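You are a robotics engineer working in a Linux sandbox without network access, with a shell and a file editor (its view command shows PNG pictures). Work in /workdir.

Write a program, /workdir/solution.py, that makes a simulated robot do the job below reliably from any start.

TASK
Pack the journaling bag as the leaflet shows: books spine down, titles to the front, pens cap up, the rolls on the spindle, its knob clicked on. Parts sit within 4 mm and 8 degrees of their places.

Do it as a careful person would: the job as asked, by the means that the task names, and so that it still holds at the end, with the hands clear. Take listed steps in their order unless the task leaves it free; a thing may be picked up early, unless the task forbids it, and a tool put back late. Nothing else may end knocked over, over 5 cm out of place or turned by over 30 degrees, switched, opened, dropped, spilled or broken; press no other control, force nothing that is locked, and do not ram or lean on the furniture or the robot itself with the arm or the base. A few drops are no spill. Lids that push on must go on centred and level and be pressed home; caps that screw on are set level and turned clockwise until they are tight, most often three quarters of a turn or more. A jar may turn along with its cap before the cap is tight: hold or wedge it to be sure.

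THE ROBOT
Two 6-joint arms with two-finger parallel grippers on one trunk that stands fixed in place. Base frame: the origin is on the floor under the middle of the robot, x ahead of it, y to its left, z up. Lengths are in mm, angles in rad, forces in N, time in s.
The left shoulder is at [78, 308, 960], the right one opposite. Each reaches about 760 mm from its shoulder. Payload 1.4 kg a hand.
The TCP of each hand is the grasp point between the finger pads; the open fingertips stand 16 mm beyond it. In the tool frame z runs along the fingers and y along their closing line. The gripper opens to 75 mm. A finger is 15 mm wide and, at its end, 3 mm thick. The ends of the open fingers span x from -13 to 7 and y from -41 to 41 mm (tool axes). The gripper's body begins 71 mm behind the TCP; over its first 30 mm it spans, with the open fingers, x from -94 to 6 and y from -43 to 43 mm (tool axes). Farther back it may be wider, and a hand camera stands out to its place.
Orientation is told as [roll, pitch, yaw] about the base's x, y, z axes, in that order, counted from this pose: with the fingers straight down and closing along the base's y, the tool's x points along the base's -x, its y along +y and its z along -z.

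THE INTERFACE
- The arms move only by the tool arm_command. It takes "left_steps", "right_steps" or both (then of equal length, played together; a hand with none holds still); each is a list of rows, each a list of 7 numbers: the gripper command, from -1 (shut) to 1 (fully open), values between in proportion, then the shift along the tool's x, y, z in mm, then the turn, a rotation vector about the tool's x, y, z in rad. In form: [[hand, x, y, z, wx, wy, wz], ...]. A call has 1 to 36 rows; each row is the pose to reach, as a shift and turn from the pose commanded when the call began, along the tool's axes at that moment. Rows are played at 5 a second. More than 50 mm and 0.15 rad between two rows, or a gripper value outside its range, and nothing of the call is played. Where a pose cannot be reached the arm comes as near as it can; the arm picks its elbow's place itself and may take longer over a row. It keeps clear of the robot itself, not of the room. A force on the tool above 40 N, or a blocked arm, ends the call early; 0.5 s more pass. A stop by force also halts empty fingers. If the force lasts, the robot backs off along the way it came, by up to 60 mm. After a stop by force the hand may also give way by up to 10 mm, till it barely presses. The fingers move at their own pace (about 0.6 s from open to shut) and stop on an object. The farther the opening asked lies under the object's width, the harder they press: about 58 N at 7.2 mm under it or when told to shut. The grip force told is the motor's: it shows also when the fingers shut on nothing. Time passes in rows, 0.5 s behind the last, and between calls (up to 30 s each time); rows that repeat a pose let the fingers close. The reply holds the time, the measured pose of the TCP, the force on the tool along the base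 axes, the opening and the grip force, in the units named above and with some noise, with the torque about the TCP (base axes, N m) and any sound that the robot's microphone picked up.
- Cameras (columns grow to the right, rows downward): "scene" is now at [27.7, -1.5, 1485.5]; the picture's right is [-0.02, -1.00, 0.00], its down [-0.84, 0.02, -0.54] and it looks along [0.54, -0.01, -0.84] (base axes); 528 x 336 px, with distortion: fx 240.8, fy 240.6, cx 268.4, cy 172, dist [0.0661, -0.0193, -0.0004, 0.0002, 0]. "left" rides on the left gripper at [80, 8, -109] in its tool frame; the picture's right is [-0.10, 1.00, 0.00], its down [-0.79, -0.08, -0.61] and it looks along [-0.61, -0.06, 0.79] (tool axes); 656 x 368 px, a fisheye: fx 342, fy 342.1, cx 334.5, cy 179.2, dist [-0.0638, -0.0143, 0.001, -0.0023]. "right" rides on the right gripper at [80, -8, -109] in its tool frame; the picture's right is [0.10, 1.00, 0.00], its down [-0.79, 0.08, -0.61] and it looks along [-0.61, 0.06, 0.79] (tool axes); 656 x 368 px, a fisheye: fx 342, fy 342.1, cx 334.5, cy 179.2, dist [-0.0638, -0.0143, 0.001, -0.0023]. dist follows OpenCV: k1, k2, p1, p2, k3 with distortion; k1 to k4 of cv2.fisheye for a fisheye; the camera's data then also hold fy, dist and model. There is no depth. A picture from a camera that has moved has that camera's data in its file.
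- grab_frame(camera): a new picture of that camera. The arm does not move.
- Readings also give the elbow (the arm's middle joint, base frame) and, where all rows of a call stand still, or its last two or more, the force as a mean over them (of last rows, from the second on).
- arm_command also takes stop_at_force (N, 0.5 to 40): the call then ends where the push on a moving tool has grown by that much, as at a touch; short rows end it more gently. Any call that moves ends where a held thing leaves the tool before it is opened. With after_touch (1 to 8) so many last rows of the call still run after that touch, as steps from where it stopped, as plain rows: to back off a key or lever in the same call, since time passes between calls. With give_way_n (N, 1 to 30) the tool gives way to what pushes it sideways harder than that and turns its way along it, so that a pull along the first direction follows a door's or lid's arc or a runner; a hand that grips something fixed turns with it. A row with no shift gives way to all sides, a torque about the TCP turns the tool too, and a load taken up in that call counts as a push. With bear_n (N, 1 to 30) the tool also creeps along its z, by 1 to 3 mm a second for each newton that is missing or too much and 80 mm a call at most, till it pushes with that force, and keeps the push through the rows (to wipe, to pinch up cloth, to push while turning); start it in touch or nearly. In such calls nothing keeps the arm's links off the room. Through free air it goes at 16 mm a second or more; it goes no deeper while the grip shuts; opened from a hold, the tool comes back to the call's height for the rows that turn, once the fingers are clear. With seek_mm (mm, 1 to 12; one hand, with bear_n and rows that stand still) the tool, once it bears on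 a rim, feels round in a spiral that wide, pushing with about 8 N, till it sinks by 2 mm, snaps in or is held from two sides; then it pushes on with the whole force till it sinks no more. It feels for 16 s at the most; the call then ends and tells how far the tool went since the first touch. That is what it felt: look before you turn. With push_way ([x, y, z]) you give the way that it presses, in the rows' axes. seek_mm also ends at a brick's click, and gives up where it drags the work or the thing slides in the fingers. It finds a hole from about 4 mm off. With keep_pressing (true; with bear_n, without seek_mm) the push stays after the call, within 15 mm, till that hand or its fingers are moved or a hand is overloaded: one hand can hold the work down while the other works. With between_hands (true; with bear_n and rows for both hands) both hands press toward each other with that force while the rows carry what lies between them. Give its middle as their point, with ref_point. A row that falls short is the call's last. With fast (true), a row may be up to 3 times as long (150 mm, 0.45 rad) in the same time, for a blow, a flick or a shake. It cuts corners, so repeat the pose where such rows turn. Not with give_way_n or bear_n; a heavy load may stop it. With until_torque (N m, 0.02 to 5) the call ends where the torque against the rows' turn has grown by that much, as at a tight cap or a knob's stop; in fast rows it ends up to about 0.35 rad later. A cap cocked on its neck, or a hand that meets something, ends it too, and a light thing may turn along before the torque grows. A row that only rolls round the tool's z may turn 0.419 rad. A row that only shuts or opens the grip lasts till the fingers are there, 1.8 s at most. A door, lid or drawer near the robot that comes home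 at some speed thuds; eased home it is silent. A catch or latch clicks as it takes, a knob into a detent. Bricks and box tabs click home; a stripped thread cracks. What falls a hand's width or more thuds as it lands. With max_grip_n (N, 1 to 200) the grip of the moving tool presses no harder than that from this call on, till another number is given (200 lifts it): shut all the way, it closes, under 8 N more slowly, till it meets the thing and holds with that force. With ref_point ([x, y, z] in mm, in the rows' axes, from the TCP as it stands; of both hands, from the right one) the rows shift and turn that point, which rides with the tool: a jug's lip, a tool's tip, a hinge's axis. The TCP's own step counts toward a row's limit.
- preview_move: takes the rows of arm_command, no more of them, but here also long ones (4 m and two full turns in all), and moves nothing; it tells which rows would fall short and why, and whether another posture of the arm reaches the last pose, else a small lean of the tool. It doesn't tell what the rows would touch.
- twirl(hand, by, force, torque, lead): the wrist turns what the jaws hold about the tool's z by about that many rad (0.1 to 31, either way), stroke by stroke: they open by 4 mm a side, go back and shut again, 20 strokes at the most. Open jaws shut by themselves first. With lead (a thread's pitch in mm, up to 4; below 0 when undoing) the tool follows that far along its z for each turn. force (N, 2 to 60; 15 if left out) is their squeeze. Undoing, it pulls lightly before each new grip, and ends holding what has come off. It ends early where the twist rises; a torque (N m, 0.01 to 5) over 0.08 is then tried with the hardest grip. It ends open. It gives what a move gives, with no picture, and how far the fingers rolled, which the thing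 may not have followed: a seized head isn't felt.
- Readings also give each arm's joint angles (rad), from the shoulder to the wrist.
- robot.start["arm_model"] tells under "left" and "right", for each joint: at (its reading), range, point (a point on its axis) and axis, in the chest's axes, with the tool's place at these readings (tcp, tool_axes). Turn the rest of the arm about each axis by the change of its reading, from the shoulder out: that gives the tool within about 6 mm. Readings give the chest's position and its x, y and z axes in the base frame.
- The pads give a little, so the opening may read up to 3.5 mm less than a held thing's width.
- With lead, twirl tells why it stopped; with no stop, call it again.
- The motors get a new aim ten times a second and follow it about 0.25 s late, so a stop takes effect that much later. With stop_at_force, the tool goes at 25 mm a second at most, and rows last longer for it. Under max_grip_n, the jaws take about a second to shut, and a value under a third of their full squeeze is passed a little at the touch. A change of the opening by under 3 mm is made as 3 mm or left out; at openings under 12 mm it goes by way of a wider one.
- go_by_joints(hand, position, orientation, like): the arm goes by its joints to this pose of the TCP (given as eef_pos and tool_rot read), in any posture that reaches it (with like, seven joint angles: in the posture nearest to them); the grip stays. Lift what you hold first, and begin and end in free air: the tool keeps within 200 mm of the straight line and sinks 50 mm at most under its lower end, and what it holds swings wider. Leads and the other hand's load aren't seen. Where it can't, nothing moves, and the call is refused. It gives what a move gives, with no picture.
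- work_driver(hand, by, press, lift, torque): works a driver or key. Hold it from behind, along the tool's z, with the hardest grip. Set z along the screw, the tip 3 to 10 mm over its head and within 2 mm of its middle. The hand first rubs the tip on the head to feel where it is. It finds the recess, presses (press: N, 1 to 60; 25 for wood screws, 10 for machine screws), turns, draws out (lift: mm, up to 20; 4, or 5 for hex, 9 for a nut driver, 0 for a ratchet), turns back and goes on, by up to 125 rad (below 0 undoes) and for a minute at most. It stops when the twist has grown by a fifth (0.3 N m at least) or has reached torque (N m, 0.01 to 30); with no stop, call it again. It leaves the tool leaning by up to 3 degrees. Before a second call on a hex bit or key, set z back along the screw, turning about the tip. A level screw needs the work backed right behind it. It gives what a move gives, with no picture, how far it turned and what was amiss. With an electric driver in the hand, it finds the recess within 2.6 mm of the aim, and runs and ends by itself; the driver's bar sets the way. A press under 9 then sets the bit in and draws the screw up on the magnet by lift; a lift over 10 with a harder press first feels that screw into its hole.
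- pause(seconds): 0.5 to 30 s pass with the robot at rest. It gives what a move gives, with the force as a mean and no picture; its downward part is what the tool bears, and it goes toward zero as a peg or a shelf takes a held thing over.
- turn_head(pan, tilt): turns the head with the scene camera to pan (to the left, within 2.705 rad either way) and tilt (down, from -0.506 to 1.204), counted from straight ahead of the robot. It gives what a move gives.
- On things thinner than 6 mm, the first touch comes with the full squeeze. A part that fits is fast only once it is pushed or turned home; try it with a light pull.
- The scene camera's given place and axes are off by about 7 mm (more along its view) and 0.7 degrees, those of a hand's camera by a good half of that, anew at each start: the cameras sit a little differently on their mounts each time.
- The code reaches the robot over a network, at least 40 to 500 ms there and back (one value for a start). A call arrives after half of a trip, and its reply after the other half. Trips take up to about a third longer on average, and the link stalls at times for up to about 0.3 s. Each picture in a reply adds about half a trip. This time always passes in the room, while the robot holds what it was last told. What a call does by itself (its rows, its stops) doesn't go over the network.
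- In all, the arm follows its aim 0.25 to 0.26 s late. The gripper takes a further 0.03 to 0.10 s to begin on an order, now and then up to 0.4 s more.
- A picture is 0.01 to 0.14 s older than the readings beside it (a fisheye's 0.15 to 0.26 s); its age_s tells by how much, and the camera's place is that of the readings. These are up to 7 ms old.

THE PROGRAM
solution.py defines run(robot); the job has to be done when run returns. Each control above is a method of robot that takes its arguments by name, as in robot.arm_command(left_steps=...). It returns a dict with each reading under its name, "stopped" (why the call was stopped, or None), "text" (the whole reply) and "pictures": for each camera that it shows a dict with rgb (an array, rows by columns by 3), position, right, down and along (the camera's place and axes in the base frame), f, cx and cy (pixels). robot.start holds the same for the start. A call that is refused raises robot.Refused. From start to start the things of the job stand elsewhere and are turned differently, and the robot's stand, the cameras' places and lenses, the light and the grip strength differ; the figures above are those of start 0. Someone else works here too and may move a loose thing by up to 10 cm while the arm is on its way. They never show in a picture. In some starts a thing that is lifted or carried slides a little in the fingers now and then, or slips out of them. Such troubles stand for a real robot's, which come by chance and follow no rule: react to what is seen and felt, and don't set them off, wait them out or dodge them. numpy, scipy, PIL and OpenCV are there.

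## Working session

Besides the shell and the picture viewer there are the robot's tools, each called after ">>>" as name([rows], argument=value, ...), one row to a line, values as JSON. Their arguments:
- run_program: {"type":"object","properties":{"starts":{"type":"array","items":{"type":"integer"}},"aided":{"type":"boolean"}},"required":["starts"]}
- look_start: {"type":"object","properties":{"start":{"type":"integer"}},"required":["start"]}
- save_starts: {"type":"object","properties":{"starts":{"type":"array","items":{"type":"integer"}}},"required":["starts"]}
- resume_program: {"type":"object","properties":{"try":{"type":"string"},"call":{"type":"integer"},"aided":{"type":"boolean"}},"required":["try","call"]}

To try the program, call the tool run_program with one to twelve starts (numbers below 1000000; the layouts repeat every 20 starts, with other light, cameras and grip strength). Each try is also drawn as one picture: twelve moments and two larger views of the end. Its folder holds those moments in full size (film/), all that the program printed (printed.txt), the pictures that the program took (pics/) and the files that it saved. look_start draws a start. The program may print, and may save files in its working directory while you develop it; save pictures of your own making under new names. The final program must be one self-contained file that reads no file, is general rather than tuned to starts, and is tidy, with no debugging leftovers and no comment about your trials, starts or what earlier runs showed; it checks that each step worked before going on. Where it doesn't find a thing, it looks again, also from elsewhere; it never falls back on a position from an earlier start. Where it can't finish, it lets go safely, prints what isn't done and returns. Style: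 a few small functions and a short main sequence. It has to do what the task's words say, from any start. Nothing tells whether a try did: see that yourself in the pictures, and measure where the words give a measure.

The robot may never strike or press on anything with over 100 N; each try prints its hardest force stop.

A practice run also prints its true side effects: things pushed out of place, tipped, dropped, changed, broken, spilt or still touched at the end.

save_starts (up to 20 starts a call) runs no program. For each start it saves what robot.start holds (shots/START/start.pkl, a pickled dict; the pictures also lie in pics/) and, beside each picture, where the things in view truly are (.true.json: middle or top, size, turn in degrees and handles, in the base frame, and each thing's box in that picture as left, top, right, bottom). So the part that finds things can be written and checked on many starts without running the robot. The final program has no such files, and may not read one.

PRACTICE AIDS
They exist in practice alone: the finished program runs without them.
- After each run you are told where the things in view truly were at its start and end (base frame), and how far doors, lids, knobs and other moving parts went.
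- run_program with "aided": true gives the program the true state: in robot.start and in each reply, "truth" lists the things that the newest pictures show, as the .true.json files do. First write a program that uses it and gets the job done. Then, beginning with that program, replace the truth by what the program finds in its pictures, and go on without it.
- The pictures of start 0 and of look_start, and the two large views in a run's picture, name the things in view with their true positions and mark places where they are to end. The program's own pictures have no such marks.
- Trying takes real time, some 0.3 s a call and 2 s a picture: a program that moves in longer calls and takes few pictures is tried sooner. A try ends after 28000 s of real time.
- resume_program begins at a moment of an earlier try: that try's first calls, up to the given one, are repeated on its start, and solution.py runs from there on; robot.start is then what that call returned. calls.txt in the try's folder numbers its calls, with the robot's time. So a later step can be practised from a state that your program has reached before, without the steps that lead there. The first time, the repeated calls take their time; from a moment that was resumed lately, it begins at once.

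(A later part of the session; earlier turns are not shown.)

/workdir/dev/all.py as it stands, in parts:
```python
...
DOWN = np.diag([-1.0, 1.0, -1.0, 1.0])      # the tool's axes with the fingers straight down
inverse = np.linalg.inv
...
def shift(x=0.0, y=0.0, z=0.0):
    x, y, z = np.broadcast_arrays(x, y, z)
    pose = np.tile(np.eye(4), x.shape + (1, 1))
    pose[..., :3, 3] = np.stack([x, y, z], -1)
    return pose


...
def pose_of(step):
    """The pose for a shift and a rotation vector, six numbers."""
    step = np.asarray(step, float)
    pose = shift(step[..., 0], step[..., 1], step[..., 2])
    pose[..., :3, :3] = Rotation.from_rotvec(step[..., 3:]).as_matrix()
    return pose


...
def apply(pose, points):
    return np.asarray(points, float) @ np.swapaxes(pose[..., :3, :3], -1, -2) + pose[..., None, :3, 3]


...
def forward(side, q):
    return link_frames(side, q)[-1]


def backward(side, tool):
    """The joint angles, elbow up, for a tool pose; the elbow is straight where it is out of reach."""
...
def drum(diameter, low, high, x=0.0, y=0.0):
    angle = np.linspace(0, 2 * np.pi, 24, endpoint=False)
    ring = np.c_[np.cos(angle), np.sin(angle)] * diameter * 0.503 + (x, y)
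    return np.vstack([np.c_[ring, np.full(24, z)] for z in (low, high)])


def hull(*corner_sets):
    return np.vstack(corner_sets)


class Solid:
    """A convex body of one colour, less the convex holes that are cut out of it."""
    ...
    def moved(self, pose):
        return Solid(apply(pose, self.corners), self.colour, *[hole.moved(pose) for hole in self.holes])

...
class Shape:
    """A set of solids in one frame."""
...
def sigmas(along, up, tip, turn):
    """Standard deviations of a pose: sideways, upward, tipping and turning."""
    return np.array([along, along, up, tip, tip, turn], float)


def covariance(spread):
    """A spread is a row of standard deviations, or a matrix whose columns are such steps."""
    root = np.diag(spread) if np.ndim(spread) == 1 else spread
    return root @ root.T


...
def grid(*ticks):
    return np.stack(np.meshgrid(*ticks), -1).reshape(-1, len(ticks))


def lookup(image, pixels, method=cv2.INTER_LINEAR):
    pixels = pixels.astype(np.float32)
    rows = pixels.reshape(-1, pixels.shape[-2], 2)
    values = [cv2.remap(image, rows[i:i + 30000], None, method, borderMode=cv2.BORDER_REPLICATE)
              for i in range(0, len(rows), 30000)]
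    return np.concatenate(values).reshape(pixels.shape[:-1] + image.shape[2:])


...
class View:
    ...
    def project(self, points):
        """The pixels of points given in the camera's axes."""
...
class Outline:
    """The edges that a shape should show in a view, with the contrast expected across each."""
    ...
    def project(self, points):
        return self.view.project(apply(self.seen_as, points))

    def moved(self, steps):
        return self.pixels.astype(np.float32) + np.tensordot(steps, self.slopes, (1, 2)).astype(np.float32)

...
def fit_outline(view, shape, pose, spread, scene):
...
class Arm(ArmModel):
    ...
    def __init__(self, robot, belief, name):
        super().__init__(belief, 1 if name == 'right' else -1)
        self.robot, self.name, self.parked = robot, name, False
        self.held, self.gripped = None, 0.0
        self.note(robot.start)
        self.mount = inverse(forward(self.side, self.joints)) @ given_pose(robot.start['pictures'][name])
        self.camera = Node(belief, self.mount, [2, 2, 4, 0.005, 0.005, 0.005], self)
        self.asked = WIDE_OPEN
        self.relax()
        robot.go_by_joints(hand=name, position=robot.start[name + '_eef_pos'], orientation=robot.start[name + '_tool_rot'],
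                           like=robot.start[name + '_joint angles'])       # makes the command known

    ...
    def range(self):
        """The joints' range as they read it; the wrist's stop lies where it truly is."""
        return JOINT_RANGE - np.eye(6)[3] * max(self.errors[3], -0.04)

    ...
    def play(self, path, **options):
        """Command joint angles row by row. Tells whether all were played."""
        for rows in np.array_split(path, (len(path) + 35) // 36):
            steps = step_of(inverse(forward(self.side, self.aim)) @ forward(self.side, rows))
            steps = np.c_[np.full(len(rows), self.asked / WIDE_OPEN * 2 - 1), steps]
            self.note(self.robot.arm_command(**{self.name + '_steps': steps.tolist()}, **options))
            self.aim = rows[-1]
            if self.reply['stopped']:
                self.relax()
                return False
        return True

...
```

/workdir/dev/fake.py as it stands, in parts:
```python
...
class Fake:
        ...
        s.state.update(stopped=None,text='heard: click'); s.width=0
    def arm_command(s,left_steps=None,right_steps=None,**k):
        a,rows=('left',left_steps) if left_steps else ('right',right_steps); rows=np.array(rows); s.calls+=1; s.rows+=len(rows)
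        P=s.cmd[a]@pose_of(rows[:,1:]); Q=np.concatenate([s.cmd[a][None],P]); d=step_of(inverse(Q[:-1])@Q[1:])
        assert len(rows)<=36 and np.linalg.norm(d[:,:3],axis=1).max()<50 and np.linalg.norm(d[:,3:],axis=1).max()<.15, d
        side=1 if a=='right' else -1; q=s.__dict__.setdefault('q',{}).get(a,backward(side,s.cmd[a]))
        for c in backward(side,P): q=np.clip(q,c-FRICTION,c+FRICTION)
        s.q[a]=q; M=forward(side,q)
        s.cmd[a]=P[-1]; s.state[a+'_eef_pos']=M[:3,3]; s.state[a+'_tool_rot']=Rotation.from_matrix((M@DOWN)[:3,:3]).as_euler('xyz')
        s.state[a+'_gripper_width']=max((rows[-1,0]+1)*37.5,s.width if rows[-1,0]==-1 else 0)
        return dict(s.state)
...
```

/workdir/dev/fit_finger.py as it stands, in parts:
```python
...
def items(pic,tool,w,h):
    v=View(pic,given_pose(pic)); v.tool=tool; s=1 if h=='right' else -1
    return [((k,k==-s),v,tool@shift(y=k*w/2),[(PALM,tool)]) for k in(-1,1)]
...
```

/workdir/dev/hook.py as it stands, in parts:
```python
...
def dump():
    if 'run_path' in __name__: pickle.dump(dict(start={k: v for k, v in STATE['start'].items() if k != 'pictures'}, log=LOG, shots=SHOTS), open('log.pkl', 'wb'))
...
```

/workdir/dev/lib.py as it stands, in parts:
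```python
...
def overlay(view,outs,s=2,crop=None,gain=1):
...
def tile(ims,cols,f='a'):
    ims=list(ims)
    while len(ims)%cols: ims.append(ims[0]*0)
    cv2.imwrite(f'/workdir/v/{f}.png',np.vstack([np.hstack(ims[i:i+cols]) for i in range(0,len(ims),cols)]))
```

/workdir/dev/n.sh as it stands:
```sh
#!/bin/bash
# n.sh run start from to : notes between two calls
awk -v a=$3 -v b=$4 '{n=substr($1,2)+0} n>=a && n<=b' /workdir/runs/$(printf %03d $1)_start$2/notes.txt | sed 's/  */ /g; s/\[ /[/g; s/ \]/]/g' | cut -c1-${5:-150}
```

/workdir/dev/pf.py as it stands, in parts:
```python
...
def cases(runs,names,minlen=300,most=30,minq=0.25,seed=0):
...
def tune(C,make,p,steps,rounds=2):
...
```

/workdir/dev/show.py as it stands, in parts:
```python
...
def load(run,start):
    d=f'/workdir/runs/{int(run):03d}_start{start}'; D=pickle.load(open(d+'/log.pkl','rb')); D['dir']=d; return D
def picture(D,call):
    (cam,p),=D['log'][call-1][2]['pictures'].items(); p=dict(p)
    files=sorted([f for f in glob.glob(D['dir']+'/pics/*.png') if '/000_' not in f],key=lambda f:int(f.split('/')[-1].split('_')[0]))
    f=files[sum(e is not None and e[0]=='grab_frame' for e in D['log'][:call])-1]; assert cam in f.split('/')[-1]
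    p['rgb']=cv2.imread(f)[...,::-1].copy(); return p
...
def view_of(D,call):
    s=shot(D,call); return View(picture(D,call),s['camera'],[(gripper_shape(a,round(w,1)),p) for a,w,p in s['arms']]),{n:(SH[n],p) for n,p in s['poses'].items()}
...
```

View /workdir/v/a.png

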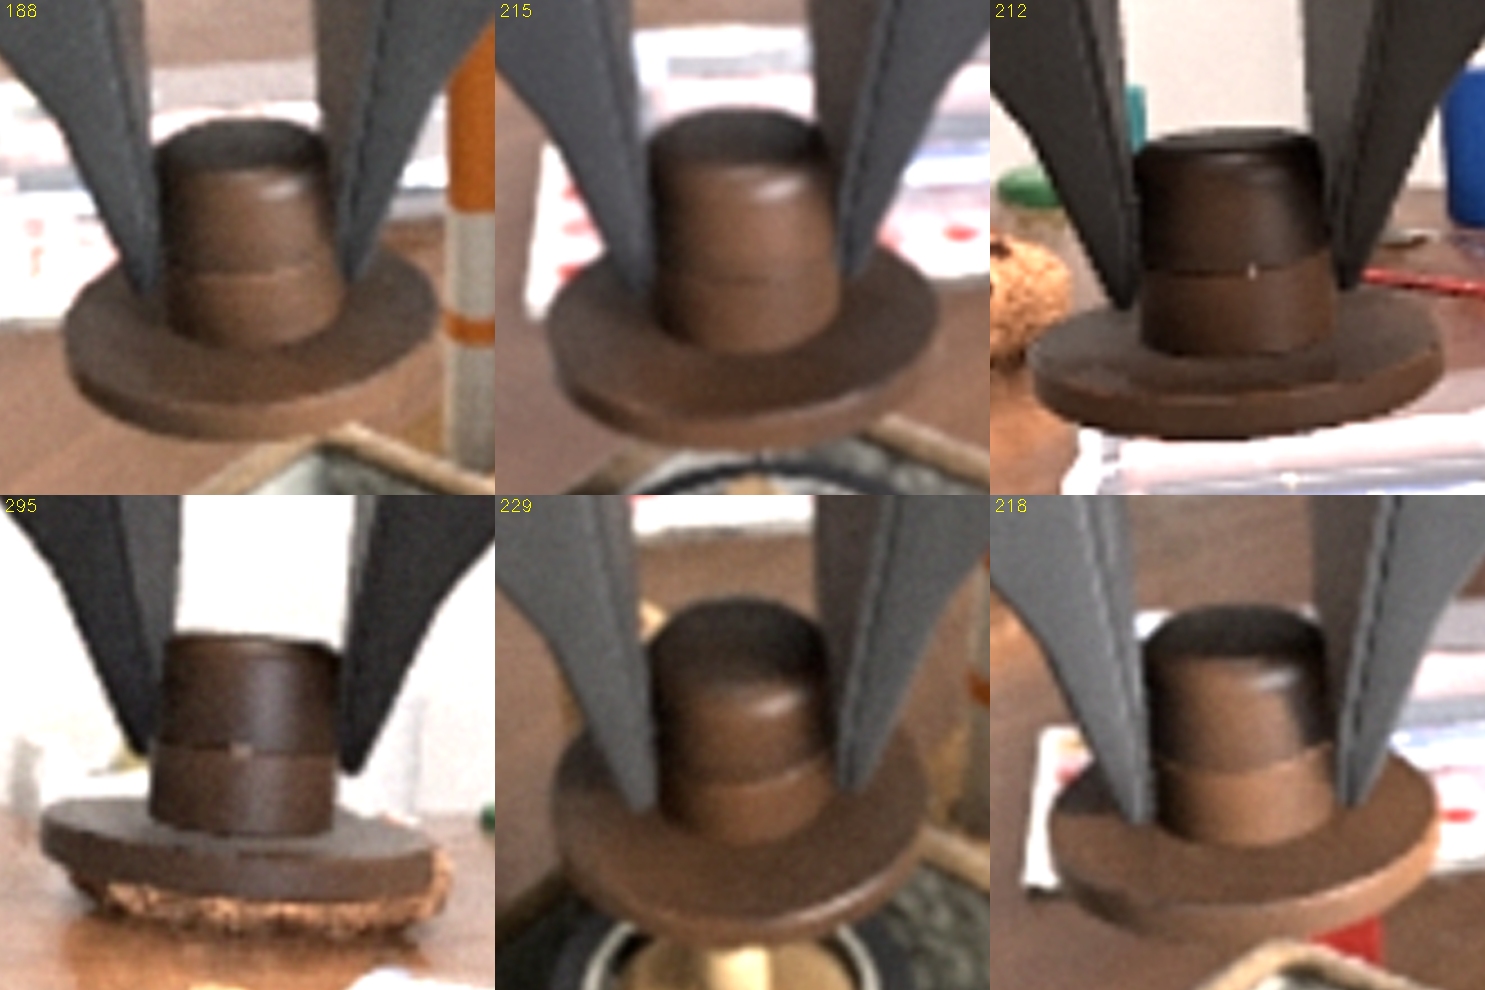

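```bash
cd /workdir/dev; export OMP_NUM_THREADS=1 OPENBLAS_NUM_THREADS=1; cat > k1.py <<'E'
from lib import *
def rd(r,a):
    p=shift(*r[a+'_eef_pos']); p[:3,:3]=Rotation.from_euler('xyz',r[a+'_tool_rot']).as_matrix(); return p@DOWN
L=[];T=[];N=[]
for st in (41,42,44,45,46,47,49):
    D=pickle.load(open(f'/workdir/runs/017_start{st}/log.pkl','rb'))
    cmd={a:rd(D['start'],a) for a in ('left','right')}
    for i,e in enumerate(D['log'],1):
        if e is None or e[0]!='arm_command': continue
        w,k,r=e; a='left' if 'left_steps' in k else 'right'; s=1 if a=='right' else -1
        rows=cmd[a]@pose_of(np.array(k[a+'_steps'])[:,1:]); cmd[a]=rows[-1]; q=backward(s,rows[-1]); got=backward(s,rd(r,a))
        if r['stopped']: cmd[a]=rd(r,a); continue
        p=forward(s,got); J=np.array([np.r_[(forward(s,got+1e-5*d)-p)[:3,3]/1e3,Rotation.from_matrix(forward(s,got+1e-5*d)[:3,:3]@p[:3,:3].T).as_rotvec()]/1e-5 for d in np.eye(6)])
        if q[2]<0.8: N.append((st,*(q-got)*1e3)); continue
        L.append(q-got); T.append(J@np.r_[r[a+'_force'],r[a+'_wrist_torque']])
L=np.array(L);T=np.array(T);N=np.array(N)
import matplotlib; matplotlib.use('Agg'); import matplotlib.pyplot as P
f,ax=P.subplots(2,3,figsize=(14,8))
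for j in range(6):
    ax.flat[j].plot(L[:,j]*1e3,-T[:,j],'.',ms=3); ax.flat[j].grid()
P.tight_layout(); P.savefig('/workdir/v/a.png',dpi=80)
for st in np.unique(N[:,0]): print(st,np.median(N[N[:,0]==st,1:],0), N[N[:,0]==st,1:].std(0))
E
rm -f ../v/a.png; python k1.py
cat > s20.py <<'E'
from pf import *
C=cases([17],['knob'],200,40,0.25)
def make(n,p):
    return Shape(Solid(drum(p['D'],0,p['t']-.3),(110,87,75)),Solid(drum(p['D'],p['t']-.3,p['t']),(98,80,69)),
      Solid(hull(drum(p['d'],p['t'],p['c']),drum(p['d2'],p['h']-p['b']-.1,p['h']-p['b'])),(115,89,72)),
      Solid(hull(drum(p['d2'],p['h']-p['b'],p['h']-p['b']+.1),drum(p['d3'],p['h']-.1,p['h'])),(142,113,97)))
p=dict(D=36,t=3,d=17,c=10,d2=15.6,h=20,b=1,d3=13.6)
for c in C: c[2]=c[2]@pose_of(fit_outline(c[0],make(0,p),c[2],covariance(sigmas(3,3,.02,0)),c[3]).step)
p=tune(C,make,p,dict(h=.6,d=.4,t=.4,d2=.5,d3=.8,b=.5,c=2),3)
E
timeout 550 python s20.py
```

```text
start 0.359
0.382 {'D': 36, 't': 3.4, 'd': 16.6, 'c': 10, 'd2': 13.6, 'h': 20, 'b': 1.5, 'd3': 13.6}
start 0.393
0.394 {'D': 36, 't': 3.4, 'd': 16.8, 'c': 10, 'd2': 13.6, 'h': 20, 'b': 1.5, 'd3': 13.6}
start 0.395
0.395 {'D': 36, 't': 3.4, 'd': 16.8, 'c': 10, 'd2': 13.6, 'h': 20, 'b': 1.5, 'd3': 13.6}Traceback (most recent call last):
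  File "/workdir/dev/k1.py", line 17, in <module>
    import matplotlib; matplotlib.use('Agg'); import matplotlib.pyplot as P
    ^^^^^^^^^^^^^^^^^
ModuleNotFoundError: No module named 'matplotlib'
```

```bash
cd /workdir/dev; export OMP_NUM_THREADS=1 OPENBLAS_NUM_THREADS=1; cat > s21.py <<'E'
from pf import *
sh=Shape(Solid(drum(36,0,2.7),(110,87,75)),Solid(drum(36,2.7,3),(90,73,64)),
      Solid(hull(drum(17,3,10),drum(15.6,18.7,18.8),drum(13.4,19.9,20)),(115,89,72)))
ims=[]
for st,c in ((42,188),(46,215),(41,212),(47,295),(49,229),(45,218),(42,181),(46,210)):
    D=load(17,st); v,sc=view_of(D,c); p=sc['knob'][1]; oth=[x for k,x in sc.items() if k!='knob']
    for s in (sigmas(4,4 if p[2,3]>760 else .3,.02,0),sigmas(1,1,.01,0)): f=fit_outline(v,sh,p,covariance(s),oth); p=p@pose_of(f.step)
    o=Outline(v,sh,p,oth,2000); at=v.project(apply(inverse(v.pose)@p,[sh.centre]))[0]
    arm=min(v.hands,key=lambda h:np.linalg.norm(h[1][:3,3]-p[:3,3]))[1]
    print(st,c,round(f.quality,2),(inverse(sc['knob'][1])@p)[:3,3],'in tool',apply(inverse(arm)@p,[(0,0,18)])[0])
    ims.append(np.ascontiguousarray(overlay(v,[o],3.6,(at,105),1.6)))
tile(ims,4)
E
rm -f ../v/a.png; python s21.py; sed -i '/^import matplotlib/,/^P.tight/d' k1.py; cat >> k1.py <<'E'
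for j in range(6):
    o=np.argsort(L[:,j]); print(j,[ (round(np.median(L[k,j])*1e3),round(-np.median(T[k,j]),2)) for k in np.split(o,[8,30,100,300,len(o)-300,len(o)-100,len(o)-30,len(o)-8])])
E
python k1.py | sed 's/np.float64//g'
```

```text
42 188 0.36 [ 0.04  1.82 -1.47] in tool [-1.03 -0.26  8.72]
46 215 0.35 [-0.4   0.37 -0.77] in tool [-0.19 -0.11  7.88]
41 212 0.37 [0.11 0.6  1.09] in tool [ 2.34  0.36 -2.15]
47 295 0.4 [1.03 1.09 0.12] in tool [ 2.65 -0.61  2.21]
49 229 0.36 [-4.5  -3.45  7.64] in tool [0.92 0.31 0.79]
45 218 0.35 [ 1.19 -0.17  0.5 ] in tool [-2.77 -0.21  4.75]
42 181 0.46 [ 0.15 -1.03  2.2 ] in tool [18.81  1.87 40.2 ]
46 210 0.41 [ 1.13 -1.55  2.15] in tool [ 1.31 -2.42  4.93]
41.0 [-0.97 12.67 -9.97  4.28 -0.96 -0.  ] [ 3.21 20.42 17.93 14.69  9.51  5.92]
42.0 [  0.5    5.89  -1.73 -33.74   2.11  -2.3 ] [ 3.2  43.92 25.18 48.71  5.47  4.09]
44.0 [ 1.56  7.25 -7.61  0.43 -9.19  4.52] [ 5.81 26.57 26.35 17.95 12.35  7.19]
45.0 [  0.42 -15.93  -4.07  -3.89   3.33  -1.75] [ 3.   19.17 17.41 16.68  7.22  4.85]
46.0 [ -0.62 -13.28  -7.15  -3.69   0.85  -0.7 ] [ 3.52 25.18 17.48 17.11  8.19  6.07]
47.0 [ 1.15  5.94 -4.68 -3.82 -2.43 -1.75] [ 3.07 19.07 23.61 19.52 10.84  5.97]
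49.0 [  1.58  -1.06 -11.38   2.4    1.09   1.36] [ 2.24 30.21 15.8  10.83  7.72  3.1 ]
0 [(-15, (-1.05)), (-9, (-0.03)), (-7, (-0.1)), (-4, (-0.07)), (0, (-0.02)), (3, (0.08)), (5, (0.13)), (7, (0.12)), (9, (0.13))]
1 [(-40, (-1.79)), (-30, (-0.45)), (-22, (-0.38)), (-15, (-0.02)), (9, (0.11)), (20, (0.6)), (46, (3.41)), (112, (9.54)), (146, (11.7))]
2 [(-37, (-2.34)), (-23, (-0.8)), (-17, (-0.52)), (-10, (-0.36)), (3, (0.27)), (12, (0.54)), (31, (2.26)), (49, (3.99)), (62, (4.74))]
3 [(-175, (-1.21)), (-127, (-0.55)), (-50, (0.05)), (-14, (0.07)), (-4, (0.03)), (6, (0.05)), (12, (-0.12)), (19, (-0.57)), (51, (0.87))]
4 [(-36, (-0.36)), (-25, (-0.28)), (-14, (-0.02)), (-8, (0.0)), (0, (0.0)), (8, (0.02)), (12, (0.02)), (15, (0.02)), (23, (0.08))]
5 [(-19, (-0.09)), (-15, (-0.05)), (-10, (-0.05)), (-7, (-0.02)), (0, (-0.01)), (6, (0.03)), (9, (0.02)), (11, (0.05)), (13, (0.06))]
```

View /workdir/v/a.png

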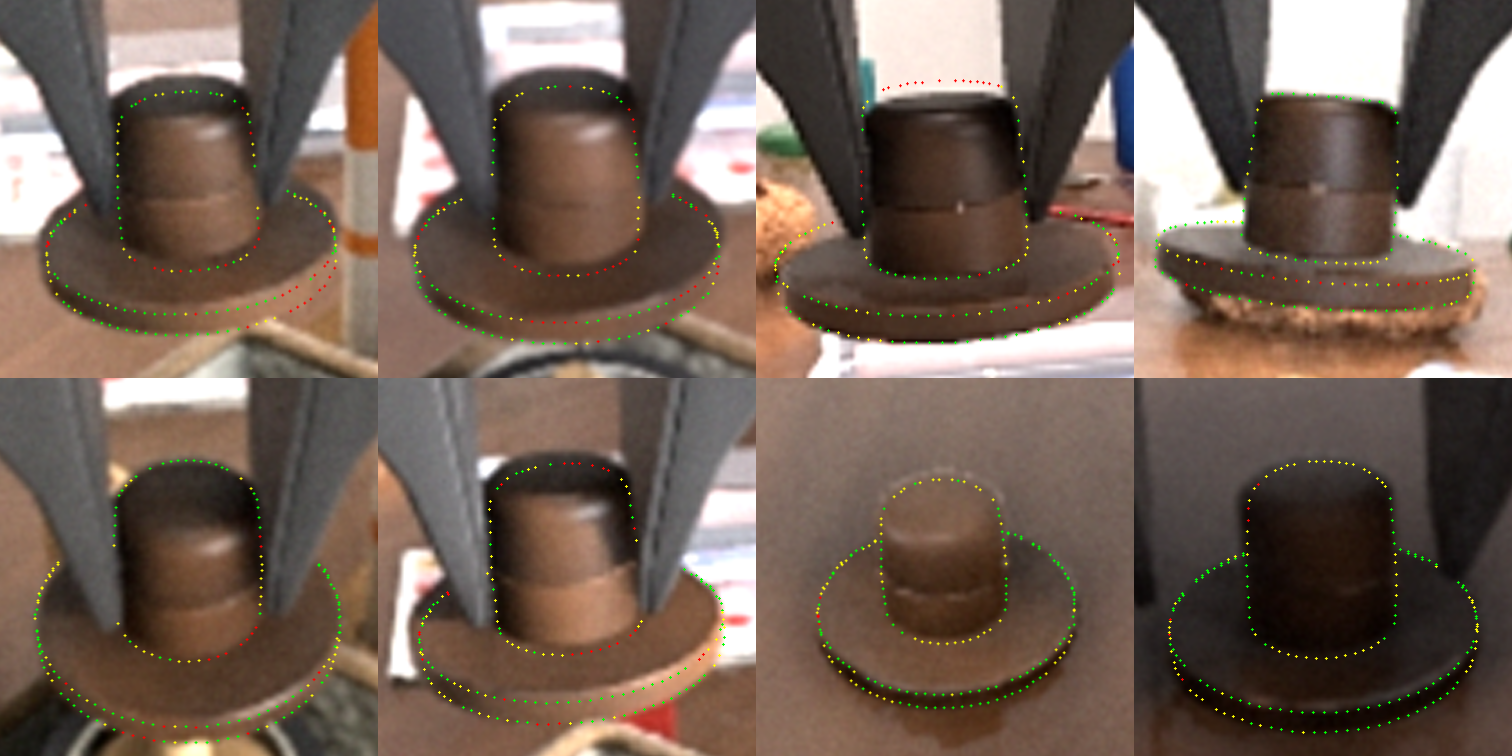

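```bash
cd /workdir/dev; export OMP_NUM_THREADS=1 OPENBLAS_NUM_THREADS=1; cat > s22.py <<'E'
from pf import *
def make(p):
    D,t,d,d2,h,b=p
    return Shape(Solid(drum(D,0,t-.3),(200,87,75)),Solid(drum(D,t-.3,t),(20,200,64)),Solid(hull(drum(d,t,10),drum(d2,h-b-.1,h-b),drum(d2-2*b,h-.1,h)),(15,19,222)))
p=np.array([36,3,17,16,21.5,1.]); V=[]
for st,cs in ((42,(181,183,186,188,190)),(46,(208,210,213,215,217)),(41,(205,212,214)),(47,(286,293,295)),(49,(220,222,227,229)),(45,(211,213,218,220))):
    D=load(17,st)
    for c in cs:
        v,sc=view_of(D,c); g=cv2.GaussianBlur(np.log(v.picture['rgb'].astype(np.float32)+12),(0,0),.8)
        V.append([v,sc['knob'][1],g,sc['knob'][1][2,3]<755])
def prof(v,g,pix,nor,reach):
    a=np.arange(-reach,reach+.01,.25); s=pix[:,None]+nor[:,None]*a[:,None]
    return a,np.linalg.norm(lookup(g,s+nor[:,None]*.8)-lookup(g,s-nor[:,None]*.8),axis=-1)
rng=np.random.default_rng(0); sh=make(p)
for e in V:
    v,pose,g,low=e
    for sc in (1,.4,.15):
        o=Outline(v,sh,pose,[],300); T=rng.normal(size=(4000,6))*sigmas(3.5,.4 if low else 3.5,.002 if low else .02,0)*sc; T[0]=0
        px=o.moved(T); n=o.normals.astype(np.float32)
        s=np.sqrt(np.linalg.norm(lookup(g,px+n*1.2)-lookup(g,px-n*1.2),axis=-1)).mean(1); pose=pose@pose_of(T[s.argmax()])
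    e[1]=pose
for it in range(8):
    sh=make(p); H=np.diag(1/np.square([.01,1,1,1,2,.5])); b=np.zeros(6); keep=[]
    for e in V:
        v,pose,g,low=e; o=Outline(v,sh,pose,[],600); a,G=prof(v,g,o.pixels,o.normals,3 if it<3 else 2)
        k=G.argmax(1); off=a[k]; w=np.minimum(G.max(1),.8)/.8*((k>0)&(k<len(a)-1))/(1+(off/(1.5 if it<3 else .8))**2)
        A=np.einsum('nij,ni->nj',o.slopes,o.normals); P=o.points; r=np.hypot(P[:,0],P[:,1]); rad=np.c_[P[:,:2]/r[:,None],0*r]; z=P[:,2]
        er=(A[:,:3]*rad).sum(1); ez=A[:,2]; fl=r>12; Dm,t,d,d2,h,bv=p; u=np.clip((z-10)/(h-bv-10),0,1); top=z>h-.5
        B=np.c_[er*fl/2, ez*((fl&(z>1))|(~fl&(z<t+.5))), er*~fl*(1-u)/2, er*~fl*u/2, ez*~fl*u, -er*top-ez*(~top)*u*~fl]
        AA=A.T*w@A+np.diag(1/np.square(sigmas(3,.3 if low else 3,.003 if low else .03,.001))); AB=A.T*w@B; Ai=inverse(AA)
        H+=B.T*w@B-AB.T@Ai@AB; b+=B.T*w@off-AB.T@Ai@(A.T*w@off); keep.append((Ai,A.T*w@off,AB))
    dp=np.linalg.solve(H,b); p=p+dp
    for e,(Ai,g0,AB) in zip(V,keep): e[1]=e[1]@pose_of(Ai@(g0-AB@dp))
    print(p,flush=True)
ims=[]; sh=make(p)
for i in (3,8,11,15,19,22,0,6):
    v,pose,g,low=V[i]; at=v.project(apply(inverse(v.pose)@pose,[sh.centre]))[0]
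    ims.append(np.ascontiguousarray(overlay(v,[Outline(v,sh,pose,[],2000)],3.6,(at,105),1.6)))
tile(ims,4)
for v,pose,g,low in V:
    arm=min(v.hands,key=lambda h:np.linalg.norm(h[1][:3,3]-pose[:3,3]))[1]
    print('z',round(pose[2,3],1),'in tool',apply(inverse(arm)@pose,[(0,0,18)])[0])
pickle.dump([e[1] for e in V],open('/tmp/knobposes.pkl','wb'))
E
rm -f ../v/a.png; python s22.py
```

```text
[36.01  3.33 16.69 16.12 20.91  1.12]
[36.02  3.51 16.56 16.22 20.7   1.11]
[36.02  3.59 16.53 16.21 20.67  1.19]
[36.03  3.6  16.45 16.2  20.63  1.18]
[36.03  3.59 16.38 16.2  20.6   1.18]
[36.03  3.58 16.34 16.18 20.59  1.18]
[36.04  3.58 16.32 16.16 20.58  1.2 ]
[36.04  3.57 16.31 16.13 20.59  1.2 ]
z 751.4 in tool [18.93  1.85 40.86]
z 752.3 in tool [2.23 1.01 3.1 ]
z 770.0 in tool [1.61 0.43 3.23]
z 890.0 in tool [1.27 0.33 3.39]
z 879.6 in tool [1.53 0.4  2.91]
z 751.4 in tool [17.77 -4.05 39.01]
z 752.8 in tool [ 2.33 -1.97  3.42]
z 770.7 in tool [2.08 0.24 2.84]
z 885.2 in tool [1.36 0.36 3.33]
z 873.6 in tool [1.55 0.11 3.27]
z 753.3 in tool [28.81  1.45 29.06]
z 888.7 in tool [3.92 0.21 1.36]
z 873.7 in tool [2.99 0.14 2.65]
z 752.2 in tool [31.9  -0.84 25.35]
z 898.7 in tool [ 1.97 -0.54  4.15]
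z 872.6 in tool [ 2.06 -0.62  3.96]
z 751.1 in tool [11.65 -0.27 44.35]
z 750.7 in tool [-3.1  -0.55  8.24]
z 888.8 in tool [-1.07  0.16  3.7 ]
z 879.2 in tool [-0.99  0.11  3.67]
z 751.9 in tool [22.    4.79 41.21]
z 752.0 in tool [-0.52 -1.35  2.33]
z 890.0 in tool [-1.64  0.13  2.09]
z 873.7 in tool [-1.47  0.17  1.9 ]
```

View /workdir/v/a.png

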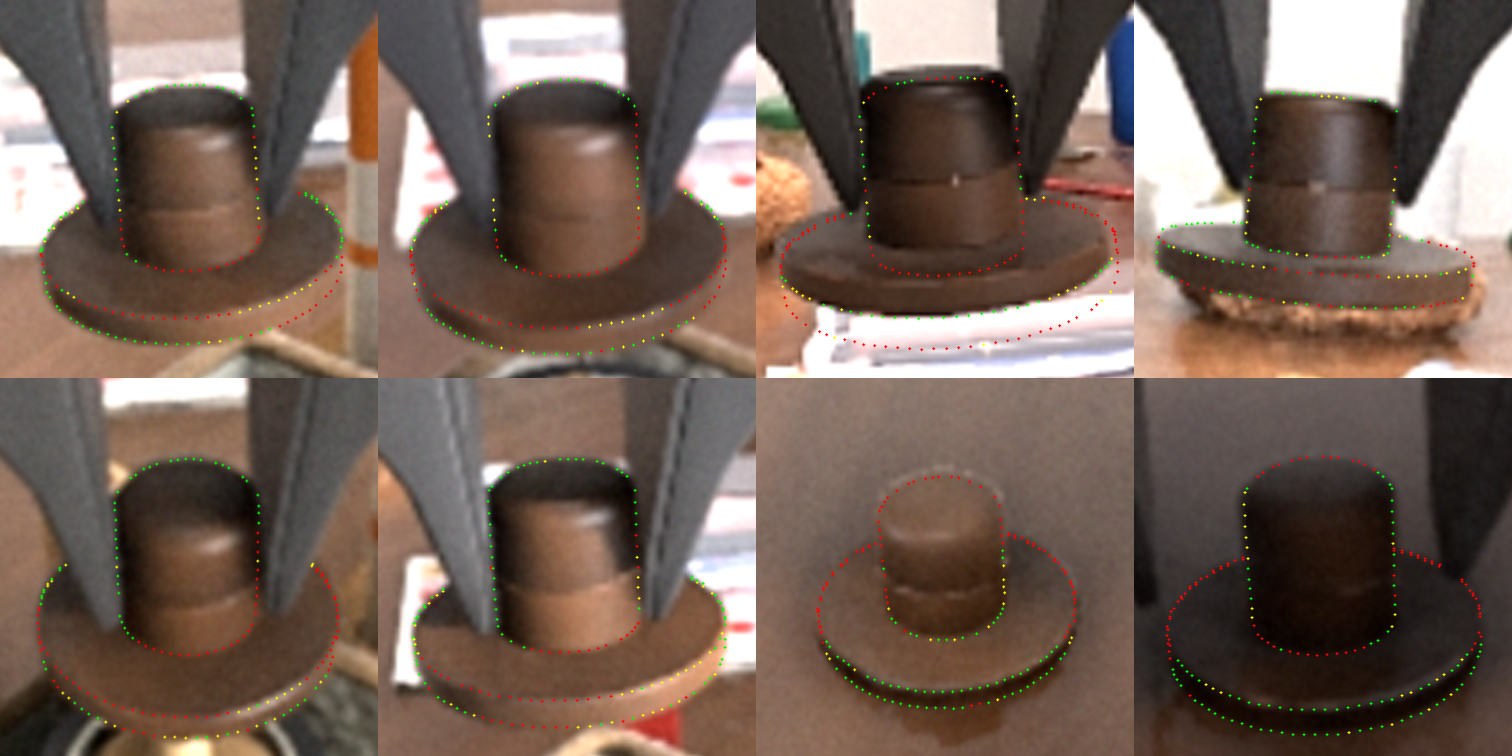

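```bash
cd /workdir/dev; export OMP_NUM_THREADS=1 OPENBLAS_NUM_THREADS=1; cat > s23.py <<'E'
from pf import *
R=pickle.load(open('/tmp/knobposes.pkl','rb')); V=[]
for st,cs in ((42,(181,183,186,188,190)),(46,(208,210,213,215,217)),(41,(205,212,214)),(47,(286,293,295)),(49,(220,222,227,229)),(45,(211,213,218,220))):
    D=load(17,st)
    for c in cs:
        v,sc=view_of(D,c); V.append((v,R[len(V)],[x for k,x in sc.items() if k!='knob'],st,c))
V=[e for e in V if e[3]!=41]
def make(side,top,stem,cap):
    stemh=hull(drum(16.7,3.5,10),drum(16.2,19.5,19.6))
    rest=[Solid(hull(stemh,drum(13.8,20.7,20.8)),stem)] if cap is None else [Solid(stemh,stem),Solid(hull(drum(16.2,19.6,19.7),drum(13.8,20.7,20.8)),cap)]
    return Shape(Solid(drum(36.2,0,3.2),side),Solid(drum(36.2,3.2,3.5),top),*rest)
for name,a in dict(old=((110,87,75),(98,80,69),(115,89,72),(142,113,97)),nocap=((110,87,75),(98,80,69),(115,89,72),None),
      dark=((100,80,68),(84,70,62),(92,74,64),None),darker=((90,72,62),(78,66,60),(76,64,58),None),mid=((110,87,75),(88,73,65),(100,80,68),None)).items():
    sh=make(*a); rng=np.random.default_rng(0); out={0:[],1:[]}
    for v,p,oth,st,c in V:
        held=p[2,3]>760; p0=p@pose_of(rng.normal(size=6)*sigmas(.7,.5,.005,0))
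        f=fit_outline(v,sh,p0,covariance(sigmas(1,.8,.01,0)),oth); g=fit_outline(v,sh,p0,covariance(sigmas(4,4 if held else .3,.05 if held else .002,0)),oth)
        err=lambda f:np.linalg.norm((p0@pose_of(f.step)-p)[:3,3])
        out[int(held)].append((f.quality,err(f),g.quality,err(g),g.quality/f.quality))
    for k in out: o=np.array(out[k]); print(f'{name:7}',k,'mean',o.mean(0),'max',o.max(0),'minq',o[:,0].min().round(2))
E
python s23.py
```

```text
old     0 mean [0.46 0.93 0.44 0.81 0.96] max [0.5  2.94 0.49 2.29 1.  ] minq 0.36
old     1 mean [0.36 0.4  0.37 1.8  1.04] max [0.44 0.78 0.44 6.67 1.21] minq 0.3
nocap   0 mean [0.51 1.   0.5  0.83 0.98] max [0.57 3.93 0.56 2.22 1.01] minq 0.41
nocap   1 mean [0.39 0.41 0.4  1.41 1.02] max [0.47 0.77 0.48 7.41 1.09] minq 0.32
dark    0 mean [0.5  1.16 0.49 0.9  0.98] max [0.58 3.46 0.59 2.54 1.02] minq 0.39
dark    1 mean [0.41 0.39 0.42 0.75 1.01] max [0.52 1.05 0.5  2.15 1.13] minq 0.33
darker  0 mean [0.48 1.31 0.46 0.83 0.96] max [0.57 4.45 0.56 2.63 1.01] minq 0.37
darker  1 mean [0.42 0.44 0.42 0.8  1.01] max [0.52 0.74 0.52 5.26 1.07] minq 0.33
mid     0 mean [0.5  1.15 0.49 0.88 0.97] max [0.58 3.48 0.6  2.51 1.04] minq 0.39
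mid     1 mean [0.41 0.42 0.41 1.23 1.01] max [0.48 1.01 0.48 5.66 1.13] minq 0.33
```

```bash
cd /workdir/dev; export OMP_NUM_THREADS=1 OPENBLAS_NUM_THREADS=1; cat s19.py; cat sv.py | head -30; ./n.sh 17 44 40 62 110 | grep -v "look"; ./n.sh 17 44 196 290 110 | head -70
```

```text
from pf import *
S=pickle.load(open('/tmp/knob.pkl','rb'))
def make(p):
    T=TABLE_COLOUR; g=np.array([1,1.02,1.03])
    ring=[Solid(drum(p['R'],-.5,0),T*p['sh'])] if p.get('R') else []
    return Shape(*ring,Solid(drum(p['D'], 0, p['h']-.3), T*p['ds']/.58),Solid(drum(p['D'], p['h']-.3, p['h']), T*p['dt']*g), Solid(drum(p['d'], p['h'], p['H']-1.5), T*p['bs']/.58*(1,.97,.92)),
        Solid(hull(drum(p['d'], p['H']-1.5, p['H']-1.4), drum(p['d']-2, p['H']-.1, p['H'])), T*p['bt']))
p=dict(D=36,h=3.5,ds=.65,dt=1.0,d=15.6,H=22,bs=.68,bt=1.45)
shape={'old':SH['knob'],'a':make(p),'b':make({**p,'dt':1.13}),'c':make({**p,'R':44,'sh':.86})}[sys.argv[1]]
out=[]
for st,at,views,poses,w in S:
    if w.max()<.1: continue
    g=sum((search(v,shape,(180,780,100,650),np.eye(4)[None],100,520) for v in views),[])
    L=leading(g,14,20); A=[appraise(views,shape,q,[]) for q in L]
    tr=[i for i,(s,q) in enumerate(A) if np.linalg.norm(q[:2,3]-at)<16]
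    fs=max(s for i,(s,q) in enumerate(A) if i not in tr)
    out.append(f"{st}:{tr[0]}/{A[tr[0]][0]:.2f}/{fs:.2f}" if tr else f'{st}:--/{fs:.2f}')
print(sys.argv[1],' '.join(out))
# survey data of runs 14/15
from lib import *
SH={'bag':bag_shape(),'rack':rack_shape(),'block':block_shape()}|part_shapes()
def survey(d):
    D=pickle.load(open(d+'/log.pkl','rb')); last=int(glob.glob(d+'/ck_*.pkl')[0].split('_')[-1][:-4]); V=[]
    for s in D['shots']:
        if s['call']>last: break
        p=dict(list(D['log'][s['call']-1][2]['pictures'].values())[0]); p['rgb']=cv2.imdecode(p['rgb'],1)
        V.append((s,p))
    T={}
    for e in [(0,0,D['start'])]+D['log'][:last]:
        for t in e[2].get('truth',[]) if e else []:
            T.setdefault(t['name'] if 'name' in t else t,t)
    return V,T,D
DIRS=sorted(glob.glob('/workdir/runs/01[45]_*'))
if __name__=='__main__':
    for d in DIRS:
        V,T,D=survey(d); print(d[-11:],len(V),len(T))
        if d==DIRS[0] or d==DIRS[-1]:
            for k,t in T.items(): print('  ',str(t)[:200])
def views_of(d):
    V,T,D=survey(d); views=[]
    for s,p in V[1:]:
        v=View(p,s['camera']); v.hands=[(gripper_shape(a,round(w,1)),q) for a,w,q in s['arms']]; views.append(v)
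    return views,{n:q for n,q in V[-1][0]['poses'].items()},T
KNOB={20:(414,335),21:(509,464),22:(318,437),23:(335,506),24:(485,542),25:(293,446),26:(296,371),27:(498,239),28:(353,345),29:(389,533),30:(392,269),31:(356,488),32:(299,452),34:(480,480),35:(460,543)}
[51] appraise 17 40 0.50 [336. -202.2]
[51] appraise 17 33 0.57 [328.1 -253.9]
[51] appraise 17 33 0.36 [325.4 -268.1]
[51] appraise 17 33 0.44 [329.7 -121.5]
[51] appraise 17 33 0.28 [366.8 -204.]
[51] appraise 17 33 0.27 [422.7 -21.4]
[53] appraise 1 33 0.52 [335.6 -116.2]
[53] appraise 17 22 0.63 [474.3 405.5]
[53] appraise 17 22 0.36 [552.8 430.4]
[53] appraise 17 22 0.54 [388.4 387.8]
[53] appraise 17 22 0.40 [552.8 431.2]
[53] appraise 17 22 0.52 [552.9 430.4]
[53] appraise 17 21 0.36 [482.8 534.1]
[53] appraise 17 21 0.32 [388.3 171.6]
[56] appraise 1 21 0.28 [484.1 533.]
[58] appraise 1 21 0.27 [489. 532.9]
[62] appraise 1 21 0.28 [405.1 173.4]
[62] found teal roll [476.1 407.2] 2.0
[62] found cream roll [388.4 387.8] 6.0
[62] found black roll [553.9 432.7] 6.0
[62] MISSING knob [0. 0.] 0.0
[62] found correction roller [340.1 -201.4] 124.0
[62] found peg stamp [335.6 -116.2] 51.0
[62] found ink pad [328.1 -253.9] 79.0
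[62] ===== ticket album
[62] PLAN ticket album left 1.0 w10 [-2.1 -0. 73.7] [0.3 0. -1.] bag [-45. -0.8]
[198] look r block:0.44/687/3.1 correc:0.46/156/0.9 peg st:0.54/147/1.4 ink pa:0.56/167/0.4
[201] look l rack:0.58/844/1.3
[203] look l bag:0.42/886/3.5 rack:0.59/1602/1.5
[205] MISHAP the right arm is held up
[206] slide 80 [-1.3 3.8 74.3] [-1.3 -0.4 -0.5]
[206] MISSING knob [0. 0.] 0.0
[208] look r bag:0.58/76/2.1 block:0.41/689/1.0 correc:0.41>0.44/156/0.9 peg st:0.52/146/0.3 ink pa:0.52/170/0
[211] look l rack:0.57/831/1.2
[213] look l bag:0.43/879/2.9 rack:0.58/1537/0.7
[215] MISHAP the right arm is held up
[216] slide 80 [-0.4 4.2 80.] [0.9 0.3 0.8]
[216] MISSING knob [0. 0.] 0.0
[218] look r bag:0.51>0.55/61/1.9 block:0.43/667/0.7 correc:0.45/156/1.5 peg st:0.53/147/0.1 ink pa:0.56/170/0
[221] look l rack:0.58/834/1.1
[223] look l bag:0.43/839/2.7 rack:0.57/1520/0.8
[225] MISHAP the right arm is held up
[226] slide 80 [0.1 3.4 73.6] [1.8 0.1 0.4]
[226] MISSING knob [0. 0.] 0.0
[228] look r bag:0.56/62/2.2 block:0.42/688/0.6 correc:0.47/159/0.2 peg st:0.54/148/0.1 ink pa:0.51/170/0.2
[231] look l rack:0.57/843/1.2
[233] look l bag:0.45/912/2.2 rack:0.59/1627/0.5
[235] MISHAP the right arm is held up
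[236] slide 80 [-0. 1.9 78.5] [0.4 -0.2 -1.6]
[236] MISSING knob [0. 0.] 0.0
[238] look r bag:0.59/74/1.6 block:0.44/658/0.6 correc:0.46/159/0.1 peg st:0.54/145/0.1 ink pa:0.54/172/0.3
[241] look l rack:0.57/836/1.2
[243] look l bag:0.43/1001/2.3 rack:0.59/1620/0.5
[246] look r bag:0.68/605/2.2 block:0.48/713/2.1 correc:0.33>0.38/138/1.6 ink pa:0.54/140/0.4
[248] look r bag:0.55/1420/2.5 rack:0.50/1085/0.5 block:0.51/411/0.3 correc:0.44/174/0.8 peg st:0.54/216/0.2 i
[250] look r bag:0.60/1430/2.7 block:0.44/620/1.2
[252] look r block:0.20>0.23/160/1.2 correc:0.53/96/0.4 peg st:0.52/117/0.2 ink pa:0.50/82/0.0
[255] look l bag:0.60/410/3.2 rack:0.53/531/0.7
[257] look l bag:0.46/821/1.5 rack:0.57/1777/1.2
[260] look l rack:0.59/1381/0.7
[262] MISHAP the right arm is held up
[263] slide 80 [-1. 1.3 78.3] [0.7 -0.4 -0.6]
[263] MISSING knob [0. 0.] 0.0
[265] look r block:0.45/680/1.2 correc:0.43/159/2.5 peg st:0.52/145/0.2 ink pa:0.54/172/0.1
[268] look l rack:0.58/836/0.9
[270] look l bag:0.42/836/3.8 rack:0.58/1528/0.5
[273] look r bag:0.68/687/1.7 block:0.50/705/1.3 correc:0.39/151/1.3 peg st:0.40/98/2.1 ink pa:0.60/142/0.4
[275] look r bag:0.54/1501/1.2 rack:0.50/1080/0.3 block:0.49/411/0.5 correc:0.40/169/0.8 peg st:0.54/211/0.2 i
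[277] look r bag:0.62/1666/1.0 block:0.43/388/0.7 correc:0.36>0.43/152/1.0 peg st:0.52/189/0.2
[279] look r block:0.23/153/9.4 correc:0.47/136/0.5 peg st:0.52/126/0.2 ink pa:0.51/158/0.1
[282] look l bag:0.59/426/2.7 rack:0.53/546/0.7
[284] look l bag:0.68/92/1.0 rack:0.57/1148/0.9
[287] look r block:0.35/327/1.8 ink pa:0.53/130/0.7
[289] look r bag:0.49/1541/0.5 block:0.41/611/1.4 correc:0.33>0.48/137/2.3 peg st:0.48/177/0.2
[289] MISSING knob [0. 0.] 0.0
[289] MISHAP the knob is not to be seen
[290] slide 80 [-2.6 1.9 72.] [0.2 0.1 0.]
[290] FAILED knob [-85. -32. -101.] [0. 0.]
```

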